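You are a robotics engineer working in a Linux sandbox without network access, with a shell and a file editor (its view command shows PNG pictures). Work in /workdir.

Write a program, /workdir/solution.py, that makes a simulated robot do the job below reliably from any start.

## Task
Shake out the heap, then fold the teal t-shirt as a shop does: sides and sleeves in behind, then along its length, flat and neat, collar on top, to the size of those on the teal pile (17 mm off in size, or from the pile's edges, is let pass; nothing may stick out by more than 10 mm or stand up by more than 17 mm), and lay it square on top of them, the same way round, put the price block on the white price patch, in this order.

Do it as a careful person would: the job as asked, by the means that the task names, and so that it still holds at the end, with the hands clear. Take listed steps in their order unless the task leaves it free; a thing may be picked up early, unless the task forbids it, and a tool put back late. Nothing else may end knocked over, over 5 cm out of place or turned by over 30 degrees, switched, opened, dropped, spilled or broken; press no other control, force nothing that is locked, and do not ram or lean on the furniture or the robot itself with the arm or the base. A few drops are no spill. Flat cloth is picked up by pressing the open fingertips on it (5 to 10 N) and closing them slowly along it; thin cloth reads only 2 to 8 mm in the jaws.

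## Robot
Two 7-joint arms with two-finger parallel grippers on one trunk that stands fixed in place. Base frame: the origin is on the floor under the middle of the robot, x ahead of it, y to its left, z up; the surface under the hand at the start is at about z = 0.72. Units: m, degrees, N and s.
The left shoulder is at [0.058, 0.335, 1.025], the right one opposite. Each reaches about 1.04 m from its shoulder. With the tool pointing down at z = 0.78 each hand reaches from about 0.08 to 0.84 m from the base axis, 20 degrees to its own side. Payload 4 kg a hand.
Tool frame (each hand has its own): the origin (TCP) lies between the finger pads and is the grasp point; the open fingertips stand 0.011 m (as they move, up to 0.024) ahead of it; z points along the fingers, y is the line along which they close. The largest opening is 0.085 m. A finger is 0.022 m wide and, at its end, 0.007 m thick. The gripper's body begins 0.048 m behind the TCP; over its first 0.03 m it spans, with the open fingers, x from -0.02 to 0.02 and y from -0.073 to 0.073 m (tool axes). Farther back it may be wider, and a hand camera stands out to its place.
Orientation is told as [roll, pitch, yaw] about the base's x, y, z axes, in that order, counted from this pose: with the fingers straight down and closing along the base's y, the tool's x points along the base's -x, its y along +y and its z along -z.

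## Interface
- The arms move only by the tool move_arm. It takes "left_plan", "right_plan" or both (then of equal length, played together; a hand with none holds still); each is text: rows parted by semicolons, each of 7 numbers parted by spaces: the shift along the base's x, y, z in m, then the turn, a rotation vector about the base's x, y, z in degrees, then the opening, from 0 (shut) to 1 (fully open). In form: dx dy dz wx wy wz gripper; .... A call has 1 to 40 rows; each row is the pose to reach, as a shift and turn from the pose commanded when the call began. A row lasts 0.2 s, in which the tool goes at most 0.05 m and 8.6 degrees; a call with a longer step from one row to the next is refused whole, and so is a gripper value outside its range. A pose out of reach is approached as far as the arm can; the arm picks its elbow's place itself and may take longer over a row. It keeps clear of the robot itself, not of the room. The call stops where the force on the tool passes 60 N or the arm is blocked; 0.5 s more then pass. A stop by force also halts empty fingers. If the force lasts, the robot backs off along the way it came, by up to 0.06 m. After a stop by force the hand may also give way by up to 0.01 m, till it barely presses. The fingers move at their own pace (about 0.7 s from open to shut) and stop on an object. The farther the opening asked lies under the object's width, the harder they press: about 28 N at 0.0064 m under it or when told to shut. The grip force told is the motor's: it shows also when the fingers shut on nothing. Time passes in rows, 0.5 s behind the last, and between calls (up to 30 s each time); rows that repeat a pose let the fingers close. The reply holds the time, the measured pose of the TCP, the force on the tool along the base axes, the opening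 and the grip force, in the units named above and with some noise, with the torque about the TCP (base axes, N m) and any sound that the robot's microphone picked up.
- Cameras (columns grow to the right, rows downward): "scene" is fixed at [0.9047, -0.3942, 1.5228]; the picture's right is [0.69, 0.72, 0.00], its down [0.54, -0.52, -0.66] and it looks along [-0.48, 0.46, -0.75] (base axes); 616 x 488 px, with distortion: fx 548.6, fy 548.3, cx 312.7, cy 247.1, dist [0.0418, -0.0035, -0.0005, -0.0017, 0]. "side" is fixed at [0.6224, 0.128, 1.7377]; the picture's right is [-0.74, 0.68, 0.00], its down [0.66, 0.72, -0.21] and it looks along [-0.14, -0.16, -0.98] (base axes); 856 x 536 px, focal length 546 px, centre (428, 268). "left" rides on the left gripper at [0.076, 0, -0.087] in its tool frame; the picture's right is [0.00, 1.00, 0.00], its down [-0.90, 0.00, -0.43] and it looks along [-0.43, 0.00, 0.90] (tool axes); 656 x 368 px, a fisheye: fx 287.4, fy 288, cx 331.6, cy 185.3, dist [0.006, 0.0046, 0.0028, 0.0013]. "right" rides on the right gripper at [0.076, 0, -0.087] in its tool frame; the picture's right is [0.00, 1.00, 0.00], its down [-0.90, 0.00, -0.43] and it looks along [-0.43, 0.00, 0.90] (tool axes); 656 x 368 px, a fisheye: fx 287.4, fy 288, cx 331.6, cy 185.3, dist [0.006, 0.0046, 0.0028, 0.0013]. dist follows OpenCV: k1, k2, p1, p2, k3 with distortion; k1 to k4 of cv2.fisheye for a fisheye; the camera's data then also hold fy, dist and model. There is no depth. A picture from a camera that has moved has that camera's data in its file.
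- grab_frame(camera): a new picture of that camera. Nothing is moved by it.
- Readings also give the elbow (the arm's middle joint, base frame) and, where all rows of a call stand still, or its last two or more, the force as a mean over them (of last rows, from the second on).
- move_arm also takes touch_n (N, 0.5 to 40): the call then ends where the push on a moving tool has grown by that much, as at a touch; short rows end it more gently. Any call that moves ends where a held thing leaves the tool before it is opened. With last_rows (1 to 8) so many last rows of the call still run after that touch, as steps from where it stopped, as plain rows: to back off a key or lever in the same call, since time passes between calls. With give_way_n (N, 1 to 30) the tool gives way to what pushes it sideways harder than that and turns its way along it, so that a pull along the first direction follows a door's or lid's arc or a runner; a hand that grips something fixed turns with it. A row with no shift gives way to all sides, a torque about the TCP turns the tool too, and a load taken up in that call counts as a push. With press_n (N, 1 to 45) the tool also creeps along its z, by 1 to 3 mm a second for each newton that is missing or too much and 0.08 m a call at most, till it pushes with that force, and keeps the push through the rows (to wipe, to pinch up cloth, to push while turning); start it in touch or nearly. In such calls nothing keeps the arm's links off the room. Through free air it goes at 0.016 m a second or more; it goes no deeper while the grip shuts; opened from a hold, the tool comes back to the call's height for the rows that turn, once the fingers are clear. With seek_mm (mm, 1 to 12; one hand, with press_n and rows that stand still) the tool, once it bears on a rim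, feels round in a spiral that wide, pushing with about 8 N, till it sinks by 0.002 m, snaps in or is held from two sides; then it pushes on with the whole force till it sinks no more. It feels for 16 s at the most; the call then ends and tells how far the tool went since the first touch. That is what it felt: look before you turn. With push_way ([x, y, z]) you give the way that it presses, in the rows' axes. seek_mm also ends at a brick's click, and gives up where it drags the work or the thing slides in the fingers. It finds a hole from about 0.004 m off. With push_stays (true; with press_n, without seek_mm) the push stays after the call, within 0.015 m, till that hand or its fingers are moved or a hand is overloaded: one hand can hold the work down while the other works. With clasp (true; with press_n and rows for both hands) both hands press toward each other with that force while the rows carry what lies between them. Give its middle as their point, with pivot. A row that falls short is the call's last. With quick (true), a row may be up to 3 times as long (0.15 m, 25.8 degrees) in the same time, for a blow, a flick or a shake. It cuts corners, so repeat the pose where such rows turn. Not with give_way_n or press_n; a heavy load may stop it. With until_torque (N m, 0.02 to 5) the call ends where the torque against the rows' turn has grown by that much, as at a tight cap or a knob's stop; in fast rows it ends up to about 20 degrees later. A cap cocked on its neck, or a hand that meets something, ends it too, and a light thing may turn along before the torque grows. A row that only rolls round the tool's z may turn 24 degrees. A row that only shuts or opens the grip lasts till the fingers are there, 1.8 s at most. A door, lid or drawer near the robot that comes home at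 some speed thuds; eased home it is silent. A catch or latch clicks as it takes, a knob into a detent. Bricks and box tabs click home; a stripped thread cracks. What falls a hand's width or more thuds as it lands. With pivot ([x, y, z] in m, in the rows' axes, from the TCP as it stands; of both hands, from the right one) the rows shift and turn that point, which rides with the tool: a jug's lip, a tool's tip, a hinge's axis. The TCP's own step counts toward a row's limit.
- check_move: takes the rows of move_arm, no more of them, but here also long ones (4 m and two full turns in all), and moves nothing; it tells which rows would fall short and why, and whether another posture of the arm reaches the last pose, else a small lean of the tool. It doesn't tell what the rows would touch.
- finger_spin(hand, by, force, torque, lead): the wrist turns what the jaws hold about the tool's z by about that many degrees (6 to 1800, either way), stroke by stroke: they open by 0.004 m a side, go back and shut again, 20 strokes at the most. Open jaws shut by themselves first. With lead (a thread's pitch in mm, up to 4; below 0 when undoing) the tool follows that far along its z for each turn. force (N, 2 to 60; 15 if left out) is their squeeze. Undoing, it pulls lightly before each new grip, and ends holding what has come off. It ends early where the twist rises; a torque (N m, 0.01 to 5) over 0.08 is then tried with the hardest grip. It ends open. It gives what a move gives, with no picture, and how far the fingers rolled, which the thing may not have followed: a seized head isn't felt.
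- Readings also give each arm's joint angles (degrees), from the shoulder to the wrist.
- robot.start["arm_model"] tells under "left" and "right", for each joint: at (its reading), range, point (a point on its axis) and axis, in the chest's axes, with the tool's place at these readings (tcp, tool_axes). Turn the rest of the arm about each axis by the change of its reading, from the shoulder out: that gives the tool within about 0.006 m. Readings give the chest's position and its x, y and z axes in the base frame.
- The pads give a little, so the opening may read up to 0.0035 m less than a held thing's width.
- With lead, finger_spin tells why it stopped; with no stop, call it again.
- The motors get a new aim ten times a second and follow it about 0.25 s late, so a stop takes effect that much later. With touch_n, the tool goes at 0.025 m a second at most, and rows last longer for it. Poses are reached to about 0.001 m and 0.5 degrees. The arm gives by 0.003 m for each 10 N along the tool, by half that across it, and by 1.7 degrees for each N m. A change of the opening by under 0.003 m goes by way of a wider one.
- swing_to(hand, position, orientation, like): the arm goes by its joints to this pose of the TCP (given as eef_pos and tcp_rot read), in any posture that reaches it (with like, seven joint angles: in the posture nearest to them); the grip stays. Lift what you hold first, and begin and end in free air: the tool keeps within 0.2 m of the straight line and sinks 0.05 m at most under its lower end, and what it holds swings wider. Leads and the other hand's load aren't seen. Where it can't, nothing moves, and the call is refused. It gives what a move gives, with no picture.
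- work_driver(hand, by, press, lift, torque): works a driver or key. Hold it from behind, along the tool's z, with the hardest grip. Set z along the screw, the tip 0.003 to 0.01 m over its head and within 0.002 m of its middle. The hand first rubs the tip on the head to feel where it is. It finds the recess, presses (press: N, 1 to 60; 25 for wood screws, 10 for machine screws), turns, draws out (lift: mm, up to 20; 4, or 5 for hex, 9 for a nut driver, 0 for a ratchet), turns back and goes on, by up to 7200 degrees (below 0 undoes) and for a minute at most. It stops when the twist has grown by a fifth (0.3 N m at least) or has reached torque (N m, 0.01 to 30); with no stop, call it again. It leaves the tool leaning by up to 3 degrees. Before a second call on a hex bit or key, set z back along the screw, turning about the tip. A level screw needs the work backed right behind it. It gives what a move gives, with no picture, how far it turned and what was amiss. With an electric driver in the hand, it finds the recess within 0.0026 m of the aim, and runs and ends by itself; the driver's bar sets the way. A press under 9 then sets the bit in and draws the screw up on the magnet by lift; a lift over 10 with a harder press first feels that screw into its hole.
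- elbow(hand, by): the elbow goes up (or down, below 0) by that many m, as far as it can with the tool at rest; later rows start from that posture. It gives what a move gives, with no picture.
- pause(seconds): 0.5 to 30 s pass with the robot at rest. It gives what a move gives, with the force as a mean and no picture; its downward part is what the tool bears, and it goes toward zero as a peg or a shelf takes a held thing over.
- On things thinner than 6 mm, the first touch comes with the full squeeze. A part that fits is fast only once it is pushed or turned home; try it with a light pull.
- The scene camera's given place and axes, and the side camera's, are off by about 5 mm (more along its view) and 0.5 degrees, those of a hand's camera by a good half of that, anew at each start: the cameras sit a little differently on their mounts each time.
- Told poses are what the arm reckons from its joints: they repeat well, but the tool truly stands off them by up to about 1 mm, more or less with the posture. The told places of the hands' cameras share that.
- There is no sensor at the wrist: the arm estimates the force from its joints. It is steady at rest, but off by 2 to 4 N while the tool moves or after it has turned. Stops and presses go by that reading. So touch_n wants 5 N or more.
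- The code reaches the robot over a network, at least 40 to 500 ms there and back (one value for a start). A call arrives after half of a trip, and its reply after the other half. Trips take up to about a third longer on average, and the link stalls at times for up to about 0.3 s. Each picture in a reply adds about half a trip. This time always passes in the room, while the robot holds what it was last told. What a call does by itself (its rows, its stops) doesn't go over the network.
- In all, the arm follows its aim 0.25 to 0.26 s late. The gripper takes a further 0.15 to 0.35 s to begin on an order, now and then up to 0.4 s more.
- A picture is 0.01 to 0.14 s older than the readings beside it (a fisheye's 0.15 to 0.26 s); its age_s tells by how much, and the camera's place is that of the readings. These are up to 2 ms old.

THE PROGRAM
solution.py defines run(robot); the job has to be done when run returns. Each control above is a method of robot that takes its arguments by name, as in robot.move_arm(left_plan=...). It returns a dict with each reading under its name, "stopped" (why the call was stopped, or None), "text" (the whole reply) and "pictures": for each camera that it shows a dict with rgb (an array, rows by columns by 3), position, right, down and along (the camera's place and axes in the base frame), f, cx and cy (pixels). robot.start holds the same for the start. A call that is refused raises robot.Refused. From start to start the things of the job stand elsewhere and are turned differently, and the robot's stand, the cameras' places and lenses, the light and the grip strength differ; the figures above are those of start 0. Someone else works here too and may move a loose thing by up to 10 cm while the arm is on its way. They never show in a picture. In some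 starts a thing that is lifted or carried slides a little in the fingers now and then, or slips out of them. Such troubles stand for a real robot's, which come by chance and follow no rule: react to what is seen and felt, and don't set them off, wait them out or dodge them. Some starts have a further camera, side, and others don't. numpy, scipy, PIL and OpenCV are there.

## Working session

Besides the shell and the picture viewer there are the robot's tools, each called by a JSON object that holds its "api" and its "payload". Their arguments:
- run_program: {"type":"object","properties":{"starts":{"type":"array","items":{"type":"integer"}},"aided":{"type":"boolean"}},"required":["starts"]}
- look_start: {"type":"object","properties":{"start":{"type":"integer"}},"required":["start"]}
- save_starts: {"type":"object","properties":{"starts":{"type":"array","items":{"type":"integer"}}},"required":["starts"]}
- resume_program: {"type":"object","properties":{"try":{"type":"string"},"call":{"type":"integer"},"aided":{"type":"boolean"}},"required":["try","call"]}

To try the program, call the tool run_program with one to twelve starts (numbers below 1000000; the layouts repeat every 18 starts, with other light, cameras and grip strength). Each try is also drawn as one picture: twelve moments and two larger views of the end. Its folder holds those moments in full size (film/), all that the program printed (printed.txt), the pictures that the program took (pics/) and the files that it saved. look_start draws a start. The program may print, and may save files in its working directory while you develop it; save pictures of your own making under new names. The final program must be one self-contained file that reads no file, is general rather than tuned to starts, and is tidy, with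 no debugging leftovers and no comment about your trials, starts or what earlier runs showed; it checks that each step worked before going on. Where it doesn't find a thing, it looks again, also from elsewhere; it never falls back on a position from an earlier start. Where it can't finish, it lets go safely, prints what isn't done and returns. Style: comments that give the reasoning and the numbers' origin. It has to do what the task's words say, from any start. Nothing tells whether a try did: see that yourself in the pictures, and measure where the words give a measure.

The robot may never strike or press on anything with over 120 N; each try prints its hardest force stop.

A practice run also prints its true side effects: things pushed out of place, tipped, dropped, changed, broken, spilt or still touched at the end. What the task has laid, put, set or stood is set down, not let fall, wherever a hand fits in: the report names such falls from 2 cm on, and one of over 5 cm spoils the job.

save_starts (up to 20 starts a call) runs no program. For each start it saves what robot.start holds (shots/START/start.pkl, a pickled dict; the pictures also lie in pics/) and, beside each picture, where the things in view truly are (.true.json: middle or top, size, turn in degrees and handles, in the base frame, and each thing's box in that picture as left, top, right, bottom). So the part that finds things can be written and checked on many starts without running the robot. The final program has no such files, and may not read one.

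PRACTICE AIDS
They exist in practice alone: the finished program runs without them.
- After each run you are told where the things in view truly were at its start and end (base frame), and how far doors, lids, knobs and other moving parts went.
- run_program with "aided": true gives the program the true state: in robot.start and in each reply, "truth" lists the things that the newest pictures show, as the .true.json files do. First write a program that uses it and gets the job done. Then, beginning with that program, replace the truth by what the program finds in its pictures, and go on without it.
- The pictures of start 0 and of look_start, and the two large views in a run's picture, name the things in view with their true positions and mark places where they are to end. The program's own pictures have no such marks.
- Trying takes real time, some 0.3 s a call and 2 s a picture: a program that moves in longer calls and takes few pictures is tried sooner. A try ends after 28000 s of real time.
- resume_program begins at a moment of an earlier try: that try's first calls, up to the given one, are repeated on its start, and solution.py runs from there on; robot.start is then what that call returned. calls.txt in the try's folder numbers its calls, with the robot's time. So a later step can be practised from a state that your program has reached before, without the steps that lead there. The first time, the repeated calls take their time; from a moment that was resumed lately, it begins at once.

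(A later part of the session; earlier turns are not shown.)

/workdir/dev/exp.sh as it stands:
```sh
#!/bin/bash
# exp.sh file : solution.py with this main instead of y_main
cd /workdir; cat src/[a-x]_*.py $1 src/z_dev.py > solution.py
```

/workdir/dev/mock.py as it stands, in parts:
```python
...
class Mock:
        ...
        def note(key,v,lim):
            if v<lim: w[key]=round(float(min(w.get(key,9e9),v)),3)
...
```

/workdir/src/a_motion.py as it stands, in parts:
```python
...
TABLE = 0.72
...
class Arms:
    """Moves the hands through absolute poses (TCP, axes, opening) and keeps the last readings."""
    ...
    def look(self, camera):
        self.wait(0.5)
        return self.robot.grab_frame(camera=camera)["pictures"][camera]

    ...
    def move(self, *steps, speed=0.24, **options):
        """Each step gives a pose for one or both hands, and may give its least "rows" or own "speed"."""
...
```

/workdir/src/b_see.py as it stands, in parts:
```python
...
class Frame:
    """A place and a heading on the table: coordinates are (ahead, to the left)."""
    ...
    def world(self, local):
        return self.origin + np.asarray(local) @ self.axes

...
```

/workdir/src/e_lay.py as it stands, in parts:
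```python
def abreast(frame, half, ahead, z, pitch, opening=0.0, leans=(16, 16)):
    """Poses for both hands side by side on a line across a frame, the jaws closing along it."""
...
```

View /workdir/pics/m.png

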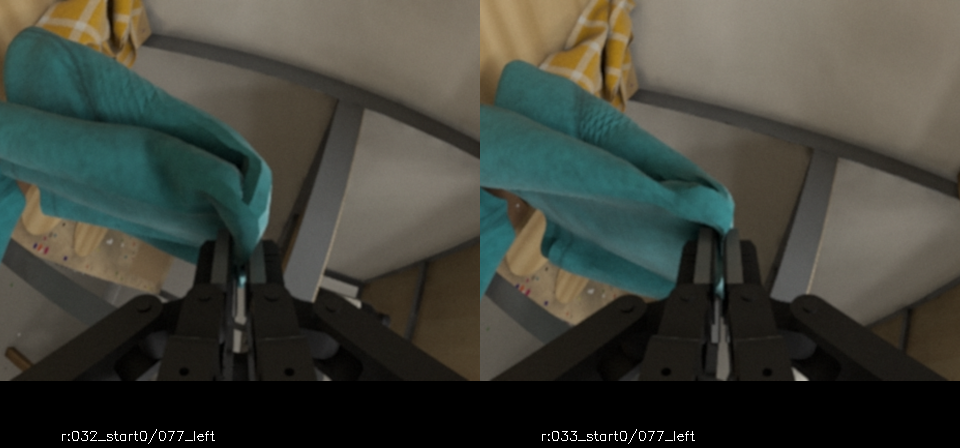

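```bash
cd /workdir && cat > /tmp/m3.py <<'EOF'
def main(robot):
    arms = Arms(robot)
    leans = (26, 14)
    fold0, half = Frame((0.703, 0.131), 3.0), 0.089 - 0.04
    arms.move(abreast(fold0, half + 0.06, -0.06, TABLE + 0.2, 0, 0.55, leans))
    for x, depth, opening, rows in ((0, -0.003, 0.75, 1), (-0.05, -0.005, 0.55, 1), (-0.1, -0.003, 0.55, 4), (-0.02, -0.001, 0.55, 1), (-0.07, -0.005, 0.75, 1), (-0.035, -0.003, 0.55, 1), (-0.085, -0.007, 0.55, 1)):
        fold = Frame(fold0.world((x, 0)), 3)
        at = lambda z, g, **k: {**abreast(fold, half, 0, TABLE + z, 0, g, leans), **k}
        note("try", x, depth, opening, rows)
        arms.move(at(0.04, opening), at(0.015, opening), at(depth, opening, rows=2), at(depth, opening))
        arms.move(at(depth, opening / 2, rows=rows), at(depth, 0, rows=rows), at(depth, 0))
        arms.move(at(0.002, 0), at(0.012, 0))
        arms.move(at(0.012, 0.06), at(0.012, 0), at(0.012, 0))
        arms.move(at(0.004, 0), at(0.003, opening / 2), at(0.003, opening), at(0.04, opening))
    arms.look("scene")
EOF
dev/exp.sh /tmp/m3.py; RESUME=1 python3 dev/mock.py 3 /tmp/patch.py | cut -c1-100 | tail -4
```

```text
call 34 ['<module>:56', 'main:841'] rows 2 {'arms': 0.022} {'left': [6, 54, 7, 85, -44, 49, -63], 'r
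call 35 ['<module>:56', 'main:842'] rows 3 {'arms': 0.022} {'left': [6, 54, 7, 85, -44, 49, -63], 'r
call 36 ['<module>:56', 'main:843'] rows 4 {'arms': 0.02} {'left': [7, 51, 8, 84, -43, 51, -65], 'ri
mock ok, t 48.099999999999994 calls 38 1:0.6/0.6 2:0.8/0.8 3:0.0/0.0 6:0.8/0.8 7:0.6/0.6 8:0.0/0.0 1
```

{"api": "resume_program", "payload": {"try": "022_start0", "call": 47}}

```text
start 0: the program ran to its end; ended at 237 s after 38 calls; force stops 0; side effects: none; picture: runs/034_start0/film.png
truly, at the start (base frame, m): teal t-shirt middle [0.745, 0.146, 0.752], its own corners (two of the hem, then the upper outer ends) [[0.666, 0.141, 0.721], [0.738, 0.151, 0.721], [0.794, 0.048, 0.721], [0.69, 0.223, 0.721]], the middle of its top edge [0.829, 0.124, 0.725], 20% lying open; price block middle [0.563, 0.337, 0.735], turned -105.0 degrees; white price patch top [0.568, -0.25, 0.729], turned -90.0 degrees; market board middle [0.703, -0.251, 0.724], turned -90.0 degrees; folded teal t-shirt middle [0.751, -0.254, 0.76], turned -89.0 degrees; folded teal t-shirt middle [0.749, -0.251, 0.739], turned -92.0 degrees
truly, at the end (base frame, m): teal t-shirt middle [0.705, 0.133, 0.729], its own corners (two of the hem, then the upper outer ends) [[0.539, 0.182, 0.722], [0.507, 0.102, 0.722], [0.775, 0.179, 0.725], [0.793, 0.113, 0.721]], the middle of its top edge [0.874, 0.119, 0.722], 44% lying open; price block middle [0.563, 0.337, 0.735], turned -105.0 degrees; white price patch top [0.568, -0.25, 0.729], turned -90.0 degrees; market board middle [0.703, -0.251, 0.724], turned -90.0 degrees; folded teal t-shirt middle [0.749, -0.251, 0.739], turned -92.0 degrees; folded teal t-shirt middle [0.751, -0.254, 0.76], turned -89.0 degrees
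```

```bash
cd /workdir; cut -d@ -f1 runs/034_start0/log.txt | sed -E 's/move_ +real [0-9]+//; s/\[[-0-9.]+, [-0-9.]+, (0\.[0-9]+)\] w/\1 w/g' | cut -c1-150
```

```text
#1  t 146.1  | l 0.943 w47.3 g0 F[0, 4, -2] | r 0.943 w46.4 g0 F[-1, 0, 0] 
try 0 -0.003 0.75 1
#2  t 149.1  | l 0.744 w64.9 g1 F[-2, 2, 6] | r 0.746 w65.1 g3 F[-3, -2, 10] 
#3  t 152.2  | l 0.749 w7.1 g19 F[0, 4, 11] | r 0.75 w6.3 g19 F[-3, 0, 16] 
#4  t 153.3  | l 0.75 w6.7 g19 F[2, 2, 2] | r 0.75 w6.3 g18 F[1, 2, 7] 
#5  t 155.0  | l 0.754 w6.7 g19 F[0, 2, -4] | r 0.751 w6.1 g17 F[-1, 1, 2] 
#6  t 156.9  | l 0.781 w64.5 g0 F[0, 4, -3] | r 0.78 w64.0 g0 F[-2, -1, -1] 
try -0.05 -0.005 0.55 1
#7  t 159.4  | l 0.747 w47.3 g1 F[0, 3, 8] | r 0.748 w38.4 g3 F[-3, 0, 14] 
#8  t 163.1  | l 0.749 w6.7 g22 F[2, 3, 16] | r 0.749 w6.1 g21 F[-1, 0, 20] 
#9  t 164.1  | l 0.75 w6.3 g21 F[3, 3, 6] | r 0.75 w6.1 g21 F[3, 2, 10] 
#10  t 165.4  | l 0.751 w6.1 g20 F[0, 2, -2] | r 0.75 w6.1 g21 F[-1, -1, 3] 
#11  t 167.0  | l 0.784 w46.8 g0 F[0, 3, -2] | r 0.78 w47.3 g0 F[-2, 0, 0] 
try -0.1 -0.003 0.55 4
#12  t 169.8  | l 0.747 w47.7 g2 F[-3, 5, 9] | r 0.747 w47.7 g1 F[-1, -1, 10] 
#13  t 177.3  | l 0.75 w8.8 g14 F[-2, 5, 16] | r 0.749 w8.8 g13 F[-2, 0, 16] 
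#14  t 178.3  | l 0.75 w7.6 g11 F[2, 3, 4] | r 0.75 w8.0 g10 F[0, 2, 7] 
#15  t 184.4  | l 0.753 w6.7 g8 F[1, 2, -2] | r 0.752 w7.1 g10 F[-1, 2, 2] 
#16  t 185.9  | l 0.784 w46.8 g0 F[0, 3, -2] | r 0.783 w47.3 g0 F[-1, 0, -1] 
try -0.02 -0.001 0.55 1
#17  t 187.8  | l 0.747 w47.3 g1 F[-2, 4, 4] | r 0.748 w47.7 g1 F[-2, -1, 5] 
#18  t 194.2  | l 0.75 w6.7 g25 F[-1, 4, 8] | r 0.749 w7.1 g15 F[-1, -2, 10] 
#19  t 195.2  | l 0.751 w6.7 g24 F[1, 3, -1] | r 0.75 w6.7 g13 F[-2, 0, 3] 
#20  t 201.7  | l 0.757 w6.3 g25 F[0, 3, -3] | r 0.756 w6.3 g13 F[-2, 0, 0] 
#21  t 203.3  | l 0.785 w46.8 g0 F[-1, 3, -3] | r 0.783 w46.4 g0 F[0, -1, 0] 
try -0.07 -0.005 0.75 1
#22  t 205.2  | l 0.743 w65.5 g4 F[-3, 4, 10] | r 0.743 w64.9 g3 F[-3, -3, 9] 
#23  t 209.0  | l 0.749 w7.6 g22 F[-1, 3, 21] | r 0.749 w7.6 g23 F[-3, 0, 19] 
#24  t 210.1  | l 0.75 w7.1 g21 F[4, 3, 7] | r 0.749 w7.6 g23 F[2, 3, 9] 
#25  t 211.3  | l 0.751 w7.1 g21 F[1, 1, -1] | r 0.751 w7.1 g22 F[-1, 3, 2] 
#26  t 213.3  | l 0.781 w63.6 g0 F[-1, 4, -3] | r 0.778 w63.6 g0 F[-1, -1, 1] 
try -0.035 -0.003 0.55 1
#27  t 214.9  | l 0.749 w47.7 g2 F[-2, 3, 9] | r 0.748 w47.3 g2 F[-1, -1, 9] 
#28  t 218.0  | l 0.751 w7.1 g15 F[-5, 3, 19] | r 0.751 w7.6 g25 F[-4, 0, 18] 
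#29  t 219.1  | l 0.751 w6.7 g13 F[1, 1, 10] | r 0.751 w7.1 g23 F[0, 4, 8] 
#30  t 225.2  | l 0.752 w6.3 g13 F[2, 1, 2] | r 0.752 w6.7 g23 F[0, 3, 6] 
#31  t 226.7  | l 0.779 w46.4 g0 F[0, 3, -4] | r 0.778 w46.8 g0 F[-2, -2, -1] 
try -0.085 -0.007 0.55 1
#32  t 228.3  | l 0.747 w48.3 g4 F[-2, 4, 12] | r 0.747 w48.1 g2 F[-2, -2, 11] 
#33  t 231.4  | l 0.749 w8.0 g26 F[-1, 4, 25] | r 0.75 w7.1 g23 F[0, -1, 21] 
#34  t 232.5  | l 0.75 w7.1 g23 F[4, 4, 12] | r 0.75 w7.1 g22 F[3, 2, 12] 
#35  t 233.7  | l 0.75 w6.7 g23 F[2, 2, 2] | r 0.75 w6.7 g22 F[0, 0, 6] 
#36  t 235.4  | l 0.781 w46.8 g0 F[0, 4, -3] | r 0.779 w46.8 g0 F[-1, -1, 0] 
#37 pause  real 894 t 236.6  | l 0.78 w46.8 g0 F[0, 4, -3] | r 0.778 w46.8 g0 F[-2, -1, 0] 
#38 look scene 
```

```bash
cd /workdir && ls && wc -l src/*.py && cat src/a_motion.py
```

```text
dev
pics
runs
shots
solution.py
src
start0
  173 src/a_motion.py
  261 src/b_see.py
  183 src/c_spread.py
   45 src/d_fold.py
  109 src/e_lay.py
   58 src/f_block.py
    7 src/y_main.py
   32 src/z_dev.py
  868 total
"""Shake out a t-shirt, fold it, lay it on the pile and set the price block on its patch."""
import re

import cv2
import numpy as np
from scipy import ndimage, optimize
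from scipy.spatial.transform import Rotation

HANDS = ("left", "right")
OTHER = {"left": "right", "right": "left"}
SIDE = {"left": 1, "right": -1}
UP = np.array([0.0, 0.0, 1.0])
TABLE = 0.72
SHOULDER = {h: np.array([0.058, 0.335 * SIDE[h], 1.025]) for h in HANDS}
UPPER_ARM, FOREARM, HAND = 0.421, 0.314, 0.31
REACH = 0.70
FINGERS_DOWN = np.diag([-1.0, 1.0, -1.0])
FULL_OPENING = 0.085


class Setback(Exception):
    """A step has not worked; the text says what was seen or felt."""


def unit(v):
    return np.asarray(v, float) / np.linalg.norm(v)


def heading(degrees):
    return np.array([np.cos(np.radians(degrees)), np.sin(np.radians(degrees))])


def bearing(v):
    return np.degrees(np.arctan2(v[1], v[0]))


def wrap(degrees, period=360):
    return (degrees + period / 2) % period - period / 2


def above(xy, height):
    return np.array([xy[0], xy[1], TABLE + height])


def tool(azimuth, lean, roll=0, bank=0):
    """Tool axes: the fingers lean from straight down toward an azimuth."""
    turn = Rotation.from_euler("ZXY", [azimuth, bank, -lean], degrees=True).as_matrix()
    return turn @ FINGERS_DOWN @ Rotation.from_euler("z", 180 + roll, degrees=True).as_matrix()


def tip_ahead(opening):
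    return 0.024 - 0.057 + np.sqrt(0.057 ** 2 - (opening * FULL_OPENING / 2 - 0.006) ** 2)


def tips_at(point, axes, opening=0.0):
    """The pose that brings the fingertips' lowest edge to a point."""
    edge = -0.011 * np.clip(axes[2, 0] / 0.15, -1, 1) * axes[:, 0]
    return np.asarray(point) - tip_ahead(opening) * axes[:, 2] - edge, axes, opening


def wrist_distance(hand, pose):
    return np.linalg.norm(pose[0] - HAND * pose[1][:, 2] - SHOULDER[hand])


def reach(hand, point, opening=0.0, lean=0, azimuth=None, bank=0):
    """The pose with the fingertips at a point that leans least."""
    if azimuth is None:
        azimuth = bearing(point - SHOULDER[hand])
    for angle in np.arange(lean, 100):
        pose = tips_at(point, tool(azimuth, angle, bank=bank), opening)
        if wrist_distance(hand, pose) < REACH:
            return pose
    raise Setback("a place is out of the %s arm's reach" % hand)


def elbow_up_joints(hand, pose):
    """Joint angles for a pose with the elbow straight above the line from shoulder to wrist."""
    wrist = pose[0] - HAND * pose[1][:, 2] - SHOULDER[hand]
    span, way = np.linalg.norm(wrist), unit(wrist)
    along = (UPPER_ARM ** 2 - FOREARM ** 2 + span ** 2) / (2 * span)
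    elbow = along * way + np.sqrt(UPPER_ARM ** 2 - along ** 2) * unit(UP - way * way[2])
    frame, angles = np.eye(3), []
    for link in (elbow, wrist - elbow, pose[1][:, 2]):
        local = frame.T @ unit(link)
        angles += [bearing(local), np.degrees(np.arccos(local[2]))]
        frame = frame @ Rotation.from_euler("ZY", angles[-2:], degrees=True).as_matrix()
    angles.append(bearing(-frame.T @ pose[1][:, 0]))
    s = SIDE[hand]
    return np.array(angles) * [-s, 1, s, 1, s, 1, s]


class Arms:
    """Moves the hands through absolute poses (TCP, axes, opening) and keeps the last readings."""

    def __init__(self, robot):
        self.robot = robot
        self.last = robot.start
        self.opening = {h: min(1.0, self.width(h) / FULL_OPENING) for h in HANDS}

    def pose(self, hand):
        turn = Rotation.from_euler("xyz", self.last[hand + "_tcp_rot"], degrees=True)
        return np.array(self.last[hand + "_eef_pos"]), turn.as_matrix() @ FINGERS_DOWN, self.opening[hand]

    def tips(self, hand):
        tcp, axes, opening = self.pose(hand)
        return tcp - tips_at(np.zeros(3), axes, opening)[0]

    def shifted(self, hand, shift=(0, 0, 0), opening=None):
        tcp, axes, now = self.pose(hand)
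        return tcp + shift, axes, now if opening is None else opening

    def width(self, hand):
        return self.last[hand + "_width"]

    def holds(self, hand):
        return self.width(hand) > 0.0005

    def check_hold(self, *hands):
        for hand in hands:
            if not self.holds(hand):
                raise Setback("the %s hand holds nothing" % hand)

    def look(self, camera):
        self.wait(0.5)
        return self.robot.grab_frame(camera=camera)["pictures"][camera]

    def wait(self, seconds):
        self.last = self.robot.pause(seconds=seconds)

    def swing(self, hand, pose):
        angles = Rotation.from_matrix(pose[1] @ FINGERS_DOWN).as_euler("xyz", degrees=True)
        self.last = self.robot.swing_to(hand=hand, position=pose[0].tolist(), orientation=angles.tolist(),
                                        like=elbow_up_joints(hand, pose).tolist())

    def move(self, *steps, speed=0.24, **options):
        """Each step gives a pose for one or both hands, and may give its least "rows" or own "speed"."""
        now = {h: self.pose(h) for h in HANDS if any(h in step for step in steps)}
        rows = []
        for step in steps:
            goal = {h: step.get(h, now[h]) for h in now}
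            turn = {h: Rotation.from_matrix(goal[h][1] @ now[h][1].T).as_rotvec() for h in now}
            count = int(np.ceil(max(
                step.get("rows", 1),
                *(np.linalg.norm(goal[h][0] - now[h][0]) / (0.2 * step.get("speed", speed)) for h in now),
                *(np.degrees(np.linalg.norm(turn[h])) / 8 for h in now))))
            for part in np.arange(1, count + 1) / count:
                rows.append({h: (now[h][0] + part * (goal[h][0] - now[h][0]),
                                 Rotation.from_rotvec(part * turn[h]).as_matrix() @ now[h][1],
                                 now[h][2] + part * (goal[h][2] - now[h][2])) for h in now})
            now = goal
        while rows:
            done = min(len(rows), 40)
            plans = {h + "_plan": "; ".join(self.row_text(h, row[h]) for row in rows[:done]) for h in now}
            self.last = self.robot.move_arm(**plans, **options)
            stop = self.last["stopped"] or ""
            row = re.search(r"row (\d+)", stop)
            done = max(1, min(done, int(row[1]))) if row else done
            self.opening.update({h: rows[done - 1][h][2] for h in now})
            rows = rows[done:]
            # Cloth that open fingers have only pressed on is also told as leaving the tool.
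            if "left the tool" in stop and all(self.opening[h] > 0 or self.holds(h) for h in now):
                continue
            if stop and "touch_n" in options:
                return
            if stop:
                raise Setback("a move was %s" % stop)

    def row_text(self, hand, pose):
        tcp, axes, _ = self.pose(hand)
        turn = Rotation.from_matrix(pose[1] @ axes.T).as_rotvec(degrees=True)
        return " ".join("%.5f" % v for v in (*(pose[0] - tcp), *turn, np.clip(pose[2], 0, 1)))
```

```bash
cd /workdir && cat src/b_see.py
```

```text
CELL = 0.001
MAP_CORNER = np.array([0.40, -0.45])
MAP = MAP_CORNER + CELL * np.moveaxis(np.indices((800, 950)), 0, -1)


def project(picture, points):
    """Pixels of base-frame points in a hand camera's picture (OpenCV's fisheye model)."""
    offset = np.asarray(points) - picture["position"]
    x, y, z = (offset @ np.asarray(picture[axis]) for axis in ("right", "down", "along"))
    radius = np.hypot(x, y) + 1e-12
    angle = np.arctan2(radius, z)
    scale = angle * np.polyval([*picture["dist"][::-1], 1], angle ** 2) / radius
    return np.stack([picture["f"] * x * scale + picture["cx"], picture["fy"] * y * scale + picture["cy"]], -1)


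def sample(picture, points):
    """The colours that a picture shows at a grid of points; black outside it."""
    pixels = project(picture, points).astype(np.float32)
    return cv2.remap(np.asarray(picture["rgb"], np.float32), pixels, None, cv2.INTER_LINEAR)


def level(grid, z):
    return np.concatenate([grid, np.full(grid.shape[:-1] + (1,), z)], -1)


def blur(image, sigma):
    return cv2.GaussianBlur(image.astype(np.float32), (0, 0), sigma)


def is_teal(colours):
    r, g, b = np.moveaxis(blur(colours, 1), -1, 0)
    return (g - r > 0.1 * (g + r) + 3) & (b - r > 0.08 * (b + r) + 3) & (b < 1.5 * g)


def disc(radius):
    return cv2.getStructuringElement(cv2.MORPH_ELLIPSE, (2 * radius + 1,) * 2)


def opened(mask, radius):
    return cv2.morphologyEx(mask.astype(np.uint8), cv2.MORPH_OPEN, disc(radius)) > 0


def closed(mask, radius):
    return cv2.morphologyEx(mask.astype(np.uint8), cv2.MORPH_CLOSE, disc(radius)) > 0


def blobs(mask, least):
    """The connected parts of a mask with at least so many cells, largest first."""
    labels, _ = ndimage.label(mask)
    sizes = np.bincount(labels.ravel())[1:]
    return [labels == 1 + i for i in np.argsort(-sizes) if sizes[i] >= least]


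def outline(mask):
    contours, _ = cv2.findContours(mask.astype(np.uint8), cv2.RETR_EXTERNAL, cv2.CHAIN_APPROX_NONE)
    return MAP_CORNER + CELL * max(contours, key=len)[:, 0, ::-1]


def filled(polygon):
    cells = np.round((np.asarray(polygon) - MAP_CORNER) / CELL).astype(np.int32)[:, ::-1]
    return cv2.fillPoly(np.zeros(MAP.shape[:2], np.uint8), [cells], 1) > 0


def hull(places):
    return filled(cv2.convexHull(np.asarray(places, np.float32))[:, 0])


def upright_grid(picture, centre, half_width, below, over):
    """A grid of points round a centre in the upright plane that faces the camera."""
    across = np.append(heading(bearing(centre - picture["position"]) + 90), 0)
    z, s = np.meshgrid(np.arange(-below, over, CELL), np.arange(-half_width, half_width, CELL), indexing="ij")
    return centre + z[..., None] * UP + s[..., None] * across


def lowest_tip(picture, holder):
    """The lowest cloth that hangs under a hand, as if it hung as far away as that hand."""
    grid = upright_grid(picture, holder, 0.15, 0.58, -0.2)
    parts = blobs(opened(is_teal(sample(picture, grid)), 2), 500)
    if not parts:
        raise Setback("no cloth hangs under the hand")
    points = grid[parts[0]]
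    return points[points[:, 2] < points[:, 2].min() + 0.003].mean(0)


def tip_in_depth(first, second, tip):
    """Slides a tip along the first picture's ray till the second shows the same cloth round it."""
    ray = unit(tip - first["position"])

    def mismatch(point):
        grid = upright_grid(first, point, 0.025, 0.015, 0.025)
        a, b = (blur(is_teal(sample(p, grid)), 2) for p in (first, second))
        return np.mean((a - b) ** 2)

    return min((tip + d * ray for d in np.arange(-0.12, 0.12, 0.002)), key=mismatch)


# Half of the flat shirt's outline, as (from the hem, from the middle line), measured in pictures.
HALF_SHIRT = np.array([(0.0, 0.0), (0.0, 0.157), (0.23, 0.154), (0.219, 0.198), (0.298, 0.247),
                       (0.373, 0.137), (0.403, 0.062), (0.415, 0.052), (0.402, 0.028), (0.399, 0.0)])
SHIRT = np.vstack([HALF_SHIRT, HALF_SHIRT[-2:0:-1] * [1, -1]])
SHIRT_LENGTH = 0.415
PRINT_PLACE = np.array([0.266, 0.0])
PRINT_AREA = np.pi * 0.062 ** 2


def along_polygon(corners, step=0.005):
    return np.vstack([np.linspace(a, b, int(np.linalg.norm(b - a) / step) + 1, endpoint=False)
                      for a, b in zip(corners, np.roll(corners, -1, 0))])


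class Frame:
    """A place and a heading on the table: coordinates are (ahead, to the left)."""

    def __init__(self, origin, angle):
        self.origin, self.angle = np.asarray(origin, float), wrap(angle)
        self.axes = np.array([heading(angle), heading(angle + 90)])

    def world(self, local):
        return self.origin + np.asarray(local) @ self.axes

    def local(self, world):
        return (np.asarray(world) - self.origin) @ self.axes.T


def at_places(field, places):
    return ndimage.map_coordinates(field, np.moveaxis((places - MAP_CORNER) / CELL, -1, 0), order=1, mode="nearest")


def fit_shirt(mask):
    """Lays the outline of collar, shoulders and sleeves on a mask: its frame, and the share that fits."""
    gap = np.where(mask, ndimage.distance_transform_edt(mask), -ndimage.distance_transform_edt(~mask)) * CELL
    edge = along_polygon(SHIRT)
    edge = edge[edge[:, 0] > 0.12]
    shoulders = edge[:, 0] > 0.365
    weight = np.where(shoulders, 3.0, 1.0)

    def misses(x):
        return at_places(gap, Frame(x[:2], x[2]).world(edge - PRINT_PLACE))

    def cost(miss, scale):
        return np.minimum(np.abs(miss), scale) @ weight

    centres = MAP[::8, ::8][gap[::8, ::8] > min(0.02, gap.max() / 2)]
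    guesses = []
    for angle in range(0, 360, 6):
        costs = cost(at_places(gap, centres[:, None] + Frame((0, 0), angle).world(edge - PRINT_PLACE)), 0.02)
        guesses.append((costs.min(), *centres[costs.argmin()], angle))
    fits = [optimize.least_squares(lambda x: misses(x) * np.sqrt(weight), guess[1:], loss="cauchy", f_scale=0.005,
                                   x_scale=[0.01, 0.01, 3], diff_step=1e-3).x for guess in sorted(guesses)[:5]]
    best = min(fits, key=lambda x: cost(misses(x), 0.01))
    frame = Frame(Frame(best[:2], best[2]).world(-PRINT_PLACE), best[2])
    return frame, np.mean(np.abs(misses(best))[shoulders] < 0.006)


def rectangle(mask):
    """The smallest rectangle round a mask: a frame along its long side, and its length and width."""
    centre, size, angle = cv2.minAreaRect(outline(mask).astype(np.float32))
    if size[0] < size[1]:
        size, angle = size[::-1], angle + 90
    return Frame(centre, wrap(angle, 180)), np.array(size)


def teal_parts(colours, but=False):
    """The teal things in a map, each with its dark print, which may reach to its edge."""
    red, green, blue = np.moveaxis(blur(colours, 1), -1, 0)
    parts = []
    for teal in blobs(opened(is_teal(colours) & ~np.asarray(but), 2), 5000):
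        dark = (green < 0.7 * np.median(green[teal])) & (red < 1.25 * blue) & hull(outline(teal))
        parts.append(blobs(opened(ndimage.binary_fill_holes(closed(teal | dark, 2)), 3), 1)[0])
    return parts


def find_print(colours, mask):
    """The middle of the round print within a mask, and the share of it that shows."""
    parts = blobs(ndimage.binary_fill_holes(opened(~is_teal(colours) & mask, 2)), 150)
    if not parts:
        return None, 0.0
    return MAP[parts[0]].mean(0), parts[0].sum() * CELL ** 2 / PRINT_AREA


class Cloth:
    """The shirt on the table, as one picture from above shows it."""

    def __init__(self, colours, mask):
        self.mask, self.rim = mask, outline(mask)
        self.print_place, self.print_share = find_print(colours, mask)

    def edges(self, frame, ahead):
        """The left and the right edge, so far along a frame."""
        rim = frame.local(self.rim)
        across = rim[np.abs(rim[:, 0] - ahead) < 0.004, 1]
        if not len(across):
            raise Setback("the shirt is shorter than it should be")
        return np.array([across.max(), across.min()])

    def body(self):
        """For a shirt that lies stretched out, print up: the frame of its middle line, and its length.

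        The line runs from midway between the sides through the print; the collar's tips lie SHIRT_LENGTH ahead.
        """
        cells = MAP[self.mask]
        skirt = cells
        for _ in range(4):
            frame = Frame(self.print_place, bearing(self.print_place - skirt.mean(0)))
            ahead = frame.local(cells)[:, 0]
            skirt = cells[np.abs(ahead + 0.19) < 0.03]
            if not len(skirt):
                raise Setback("the shirt is shorter than it should be")
        return Frame(frame.world((ahead.max() - SHIRT_LENGTH, 0)), frame.angle), np.ptp(ahead)

    def widths(self, frame, stations):
        return np.array([np.ptp(self.edges(frame, ahead)) for ahead in stations])


def relief(pictures, grid, levels):
    """Heights over a grid of places: the level at which two pictures show the same weave."""
    greys = [dict(p, rgb=np.log(np.sum(p["rgb"], -1) + 30.0)) for p in pictures]
    costs = []
    for z in levels:
        views = [sample(p, level(grid, z)) for p in greys]
        views = [blur(v, 0.8) - blur(v, 4) for v in views]
        a, b = (v / np.sqrt(blur(v * v, 5) + 1e-5) for v in views)
        costs.append(blur((a - b) ** 2, 6))
    return levels[np.argmin(costs, 0)]


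def patch_of(frame, length, width):
    """A grid of places that covers a rectangle round a frame's origin."""
    return frame.world(np.moveaxis(np.mgrid[-length / 2:length / 2:CELL, -width / 2:width / 2:CELL], 0, -1))


def pile_outline(pictures, z):
    """The frame (toward the collar) and the size of a rectangle of teal with the print on it, or None."""
    views = [sample(p, level(MAP, z)) for p in pictures]
    for mask in teal_parts(views[0], but=~is_teal(views[-1])):
        frame, size = rectangle(mask)
        place, share = find_print(views[0], mask)
        if share > 0.5 and 0.14 < size[1] and size[0] < 0.3 and mask.sum() * CELL ** 2 > 0.85 * size.prod():
            turn = 90 * round(wrap(bearing(frame.origin - place) - frame.angle) / 90)
            return Frame(frame.origin, frame.angle + turn), size
    return None


def white_label(picture, z, size):
    """The frame of the white rectangle of about this size, at this height; None if there is none."""
    colours = blur(sample(picture, level(MAP, z)), 1)
    teal = is_teal(colours)
    wood = (colours[..., 0] > 1.2 * colours[..., 2] + 5) & ~teal
    if not wood.any():
        return None
    grey, blue = colours.min(-1), colours[..., 2] / (colours.sum(-1) + 1)
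    neutral = (blue > np.median(blue[wood]) + 0.04) & ~teal
    for contrast in (1.3, 1.5, 1.15):
        mask = ndimage.binary_fill_holes(closed(neutral & (grey > contrast * np.median(grey[wood])), 7))
        for part in blobs(opened(mask & closed(neutral, 3), 6), 600):
            frame, seen = rectangle(part)
            if np.abs(seen - size).max() < 0.009 and part.sum() * CELL ** 2 > 0.8 * seen.prod():
                return frame
    return None
```

```bash
cd /workdir && cat src/c_spread.py src/d_fold.py
```

```text
def rest_pose(hand):
    return reach(hand, np.array([0.60, 0.21 * SIDE[hand], 1.08]), 1.0, 25)


def aside_pose(hand):
    """A pose that leaves the middle of the table, and the view of it, to the other hand."""
    return rest_pose(hand) if hand == "right" else tips_at([0.56, 0.335, 1.04], tool(0, 25), 1.0)


def overview(arms, hand="left"):
    place = [0.59, 0.13, 1.14] if hand == "left" else [0.585, 0.06, 1.12]
    arms.move({hand: tips_at(place, tool(0, 23), 1.0), OTHER[hand]: aside_pose(OTHER[hand])})
    return arms.look(hand)


def see_shirt(arms, pile, hands=HANDS):
    """The shirt on the table, or None if neither hand's camera shows it beside the pile."""
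    for hand in hands:
        picture = overview(arms, hand)
        colours = sample(picture, level(MAP, TABLE + 0.005))
        parts = teal_parts(colours, but=pile.hides(picture, TABLE + 0.005))
        if parts:
            return Cloth(colours, parts[0])
    raise Setback("the shirt is not to be seen on the table")


def pinch(arms, grips, opening=0.42, floor=0.0):
    """Presses the open fingertips on the cloth at {hand: (place, axes)} and shuts them slowly."""
    def at(height, gap):
        return {h: tips_at(above(xy, floor + height), axes, gap) for h, (xy, axes) in grips.items()}

    arms.move(at(0.10, opening), at(0.015, opening), {**at(-0.003, opening), "rows": 2}, at(-0.003, opening),
              at(-0.003, opening * 0.5), at(-0.003, 0), at(-0.003, 0), at(0.002, 0), at(0.012, 0))
    arms.check_hold(*grips)


def pinch_tip(arms, hand, place):
    pinch(arms, {hand: (place, reach(hand, above(place, 0), lean=10)[1])})


def hang_pose(hand):
    return reach(hand, np.array([0.76, 0.12, 1.41]), lean=45)


def level_hand(hand, target, back, aside=0.0, rise=0.0, opening=0.85):
    """The TCP so far short of a target, with the fingers level and pointing away from the shoulder."""
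    azimuth = bearing(target - SHOULDER[hand])
    tcp = target + np.append(aside * heading(azimuth + 90) - back * heading(azimuth), rise)
    return tcp, tool(bearing(tcp - SHOULDER[hand]), 90), opening


def locate_lowest_tip(arms, hand, top):
    """Finds the lowest tip of the hanging shirt from afar, then its depth from two near places."""
    def seen_from(pose):
        arms.move({hand: pose})
        arms.check_hold(OTHER[hand])
        picture = arms.look(hand)
        return picture, lowest_tip(picture, top)

    _, tip = seen_from(level_hand(hand, top, 0.2, rise=-0.42))
    oblique, _ = seen_from(level_hand(hand, tip, 0.17, 0.07 * SIDE[hand], -0.06))
    straight, tip = seen_from(level_hand(hand, tip, 0.17, -0.02 * SIDE[hand], -0.06))
    return tip_in_depth(straight, oblique, tip)


def take_lowest_tip(arms, holder):
    """Hangs the shirt from one hand and grips its lowest tip with the other; returns their distance."""
    hand = OTHER[holder]
    top = hang_pose(holder)[0]
    arms.move({holder: hang_pose(holder), hand: level_hand(hand, top, 0.2, rise=-0.42)})
    for bite in (0.010, 0.016, 0.022):
        tip = locate_lowest_tip(arms, hand, top)
        note("tip", tip.round(3))  # DEV
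        arms.move({hand: level_hand(hand, tip, 0.07, rise=-0.02)}, {hand: level_hand(hand, tip, 0.0, rise=-0.02)},
                  {hand: level_hand(hand, tip, 0.0, rise=bite), "rows": 2},
                  {hand: level_hand(hand, tip, 0.0, rise=bite, opening=0.0)})
        if arms.holds(hand):
            break
        arms.move({hand: level_hand(hand, tip, 0.07, rise=bite)})
    arms.check_hold(hand, holder)
    return np.linalg.norm(arms.tips(holder) - arms.pose(hand)[0])


def both(places, shift, height, leans=(0, 0), opening=0.0):
    return {h: reach(h, above(xy + shift, height), opening, lean) for h, xy, lean in zip(HANDS, places, leans)}


def shake(arms, way):
    """Two quick flicks of both hands."""
    out = {h: arms.shifted(h, way) for h in HANDS}
    back = {h: arms.shifted(h) for h in HANDS}
    arms.move(out, back, out, back, back, speed=0.7, quick=True)
    arms.check_hold(*HANDS)


def lay_diagonal(arms, span):
    near = np.array([0.54, -0.03])
    places = (near + 0.96 * span * heading(63), near)
    away = heading(-27)
    arms.move({"left": reach("left", np.array([0.82, 0.28, 1.28]), lean=45),
               "right": reach("right", np.array([0.70, 0.0, 1.0]), lean=60)},
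              both(places, 0.15 * away, 0.38, (45, 30)))
    shake(arms, 0.08 * UP)
    arms.move(both(places, 0.33 * away, 0.34, (45, 30)), both(places, 0.31 * away, 0.28, (45, 30)),
              both(places, 0.04 * away, 0.05, (30, 20)), both(places, 0, 0.02, (30, 20)))
    arms.check_hold(*HANDS)
    arms.move({h: arms.shifted(h, opening=0.5) for h in HANDS},
              {h: arms.shifted(h, (-0.03, 0.02 * SIDE[h], 0.02), 0.5) for h in HANDS},
              {h: arms.shifted(h, (-0.03, 0.0, 0.15), 0.5) for h in HANDS})


def unpinch(arms, hands, opening=0.55, height=0.0):
    """Undoes a pinch: the fingertips go down on the cloth and spread it out again."""
    def at(z, gap):
        return {h: tips_at(above(arms.tips(h), z), arms.pose(h)[1], gap) for h in hands}

    arms.move(at(height + 0.004, 0), at(height + 0.002, opening / 2), at(height + 0.002, opening), at(height + 0.003, opening), at(height + 0.1, opening))


def inside(cloth, place, depth):
    """The nearest place that lies so deep within the shirt's outline."""
    cells = MAP[ndimage.distance_transform_edt(cloth.mask) * CELL >= depth]
    return cells[np.linalg.norm(cells - place, axis=1).argmin()]


def spread_by_shoulders(arms, cloth, shirt):
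    grips = [inside(cloth, xy, 0.016) for xy in shirt.world([(0.358, 0.125), (0.358, -0.125)])]
    pinch(arms, {h: (xy, reach(h, above(xy, 0), lean=30)[1]) for h, xy in zip(HANDS, grips)}, opening=0.35)
    half = np.linalg.norm(grips[0] - grips[1]) / 2 - 0.006
    places = np.array([(0, 0.10 + half), (0, 0.10 - half)])

    def at(x, z, lean=30):
        return both(places, np.array([x, 0]), z, (lean, lean))

    arms.move(at(0.80, 0.25), at(0.68, 0.44))
    shake(arms, np.array([-0.08, 0, 0.02]))
    arms.move(at(0.43, 0.42, 15), at(0.43, 0.24, 15), at(0.55, 0.14, 20), at(0.70, 0.06, 50), at(0.88, 0.045, 55),
              at(0.89, 0.012, 50))
    arms.check_hold(*HANDS)
    unpinch(arms, HANDS)


def spread_by_tips(arms, place):
    pinch_tip(arms, "left", place)
    arms.move({"left": arms.shifted("left", 0.15 * UP)})
    span = take_lowest_tip(arms, "left")
    note("span", span)  # DEV
    lay_diagonal(arms, span)


def lies_open(cloth):
    if cloth.print_share < 0.75 or cloth.mask.sum() * CELL ** 2 < 0.115:
        return False
    body, length = cloth.body()
    widths = cloth.widths(body, (0.04, 0.1, 0.16))
    note("open?", body.origin.round(3), round(body.angle, 1), round(length, 3), widths.round(3))  # DEV
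    return abs(body.angle) < 12 and 0.395 < length < 0.455 and np.all(np.abs(widths - 0.308) < 0.022)


def shake_out(arms, pile):
    """Works on the shirt till it lies open, print up and collar away; returns how it lies."""
    turned_over = False
    for _ in range(8):
        cloth = see_shirt(arms, pile)
        note("cloth", cloth.mask.sum(), round(cloth.print_share, 2))  # DEV
        if lies_open(cloth):
            return cloth
        shirt, fit = fit_shirt(cloth.mask)
        note("fit", shirt.origin.round(3), round(shirt.angle), round(fit, 2))  # DEV
        known = fit > 0.5 and cloth.mask.sum() * CELL ** 2 > 0.065
        if known and abs(shirt.angle) < 40 and (cloth.print_share > 0 or turned_over):
            spread_by_shoulders(arms, cloth, shirt)
            turned_over = False
        elif known:
            spread_by_tips(arms, inside(cloth, shirt.world((0.298, -0.247)), 0.008))
            turned_over = True
        else:
            distance = np.linalg.norm(cloth.rim - MAP[cloth.mask].mean(0), axis=1)
            spread_by_tips(arms, inside(cloth, cloth.rim[distance.argmax()], 0.008))
            turned_over = False
    raise Setback("the shirt does not lie open")


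def tuck(arms, side, shoulder, hem, pull=0.01):
    """Folds one side in behind, along the line through a place at the shoulder and one at the hem."""
    angle = bearing(shoulder - hem)
    outward = heading(angle + 90 * side)

    def at(out, height, opening=0.0, **pace):
        return {"left": reach("left", above(shoulder + out * outward, height), opening, 30, angle - 8),
                "right": reach("right", above(hem + out * outward, height), opening, 40 if side > 0 else 30, angle + 12), **pace}

    arms.move({"left": at(0, 0.2, 0.42)["left"], "right": tips_at(above((hem[0], 0), 0.18), tool(5, 25), 0.42)})
    pinch(arms, {"left": (shoulder, at(0, 0)["left"][1]), "right": (hem, at(0, 0)["right"][1])})
    arms.move(at(-0.03, 0.06), at(-0.11, 0.15), at(-0.18, 0.17))
    arms.move(at(-0.16, 0.135), at(pull - 0.08, 0.055), at(pull - 0.025, 0.03), at(pull - 0.012, 0.012), speed=0.15)
    arms.check_hold(*HANDS)
    arms.move(at(pull - 0.008, 0.012, 0.25), at(pull - 0.003, 0.012, 0.25, rows=3), at(pull + 0.025, 0.014, 0.25, rows=3),
              at(pull + 0.025, 0.1, 0.25), {"left": at(0, 0.2, 1.0)["left"], "right": tips_at(above((hem[0], -0.05), 0.2), tool(5, 25), 1.0)})


STATIONS = (0.355, 0.05)
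STRIP_WIDTHS = np.array([0.168, 0.180])


def fold_sides(arms, cloth, pile):
    """Tucks in the left side, then the right one, whose line is measured off from the first fold."""
    body, _ = cloth.body()
    report(cloth)  # DEV
    tuck(arms, 1, *body.world(np.transpose([STATIONS, STRIP_WIDTHS / 2 - 0.012])))
    cloth = see_shirt(arms, pile)
    report(cloth)  # DEV
    body = Frame(cloth.print_place, body.angle)
    body = Frame(body.world((body.local(cloth.rim)[:, 0].max() - SHIRT_LENGTH, 0)), body.angle)
    first = np.array([cloth.edges(body, ahead)[0] for ahead in STATIONS])
    note("first", first.round(3))  # DEV
    if np.abs(first - STRIP_WIDTHS / 2).max() > 0.03:
        raise Setback("the left side has not gone in")
    tuck(arms, -1, *body.world(np.transpose([STATIONS, first - STRIP_WIDTHS + 0.005])))
    cloth = see_shirt(arms, pile, ("right", "left"))
    report(cloth)  # DEV
    arms.move({"right": arms.shifted("right", (0, -0.1, 0))}); arms.look("right")  # DEV
    body, length = cloth.body()
    if length < 0.39 or np.abs(cloth.widths(body, np.arange(0.04, 0.37, 0.02)) - 0.18).max() > 0.03:
        raise Setback("the sides are not folded in evenly")
    return cloth
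```

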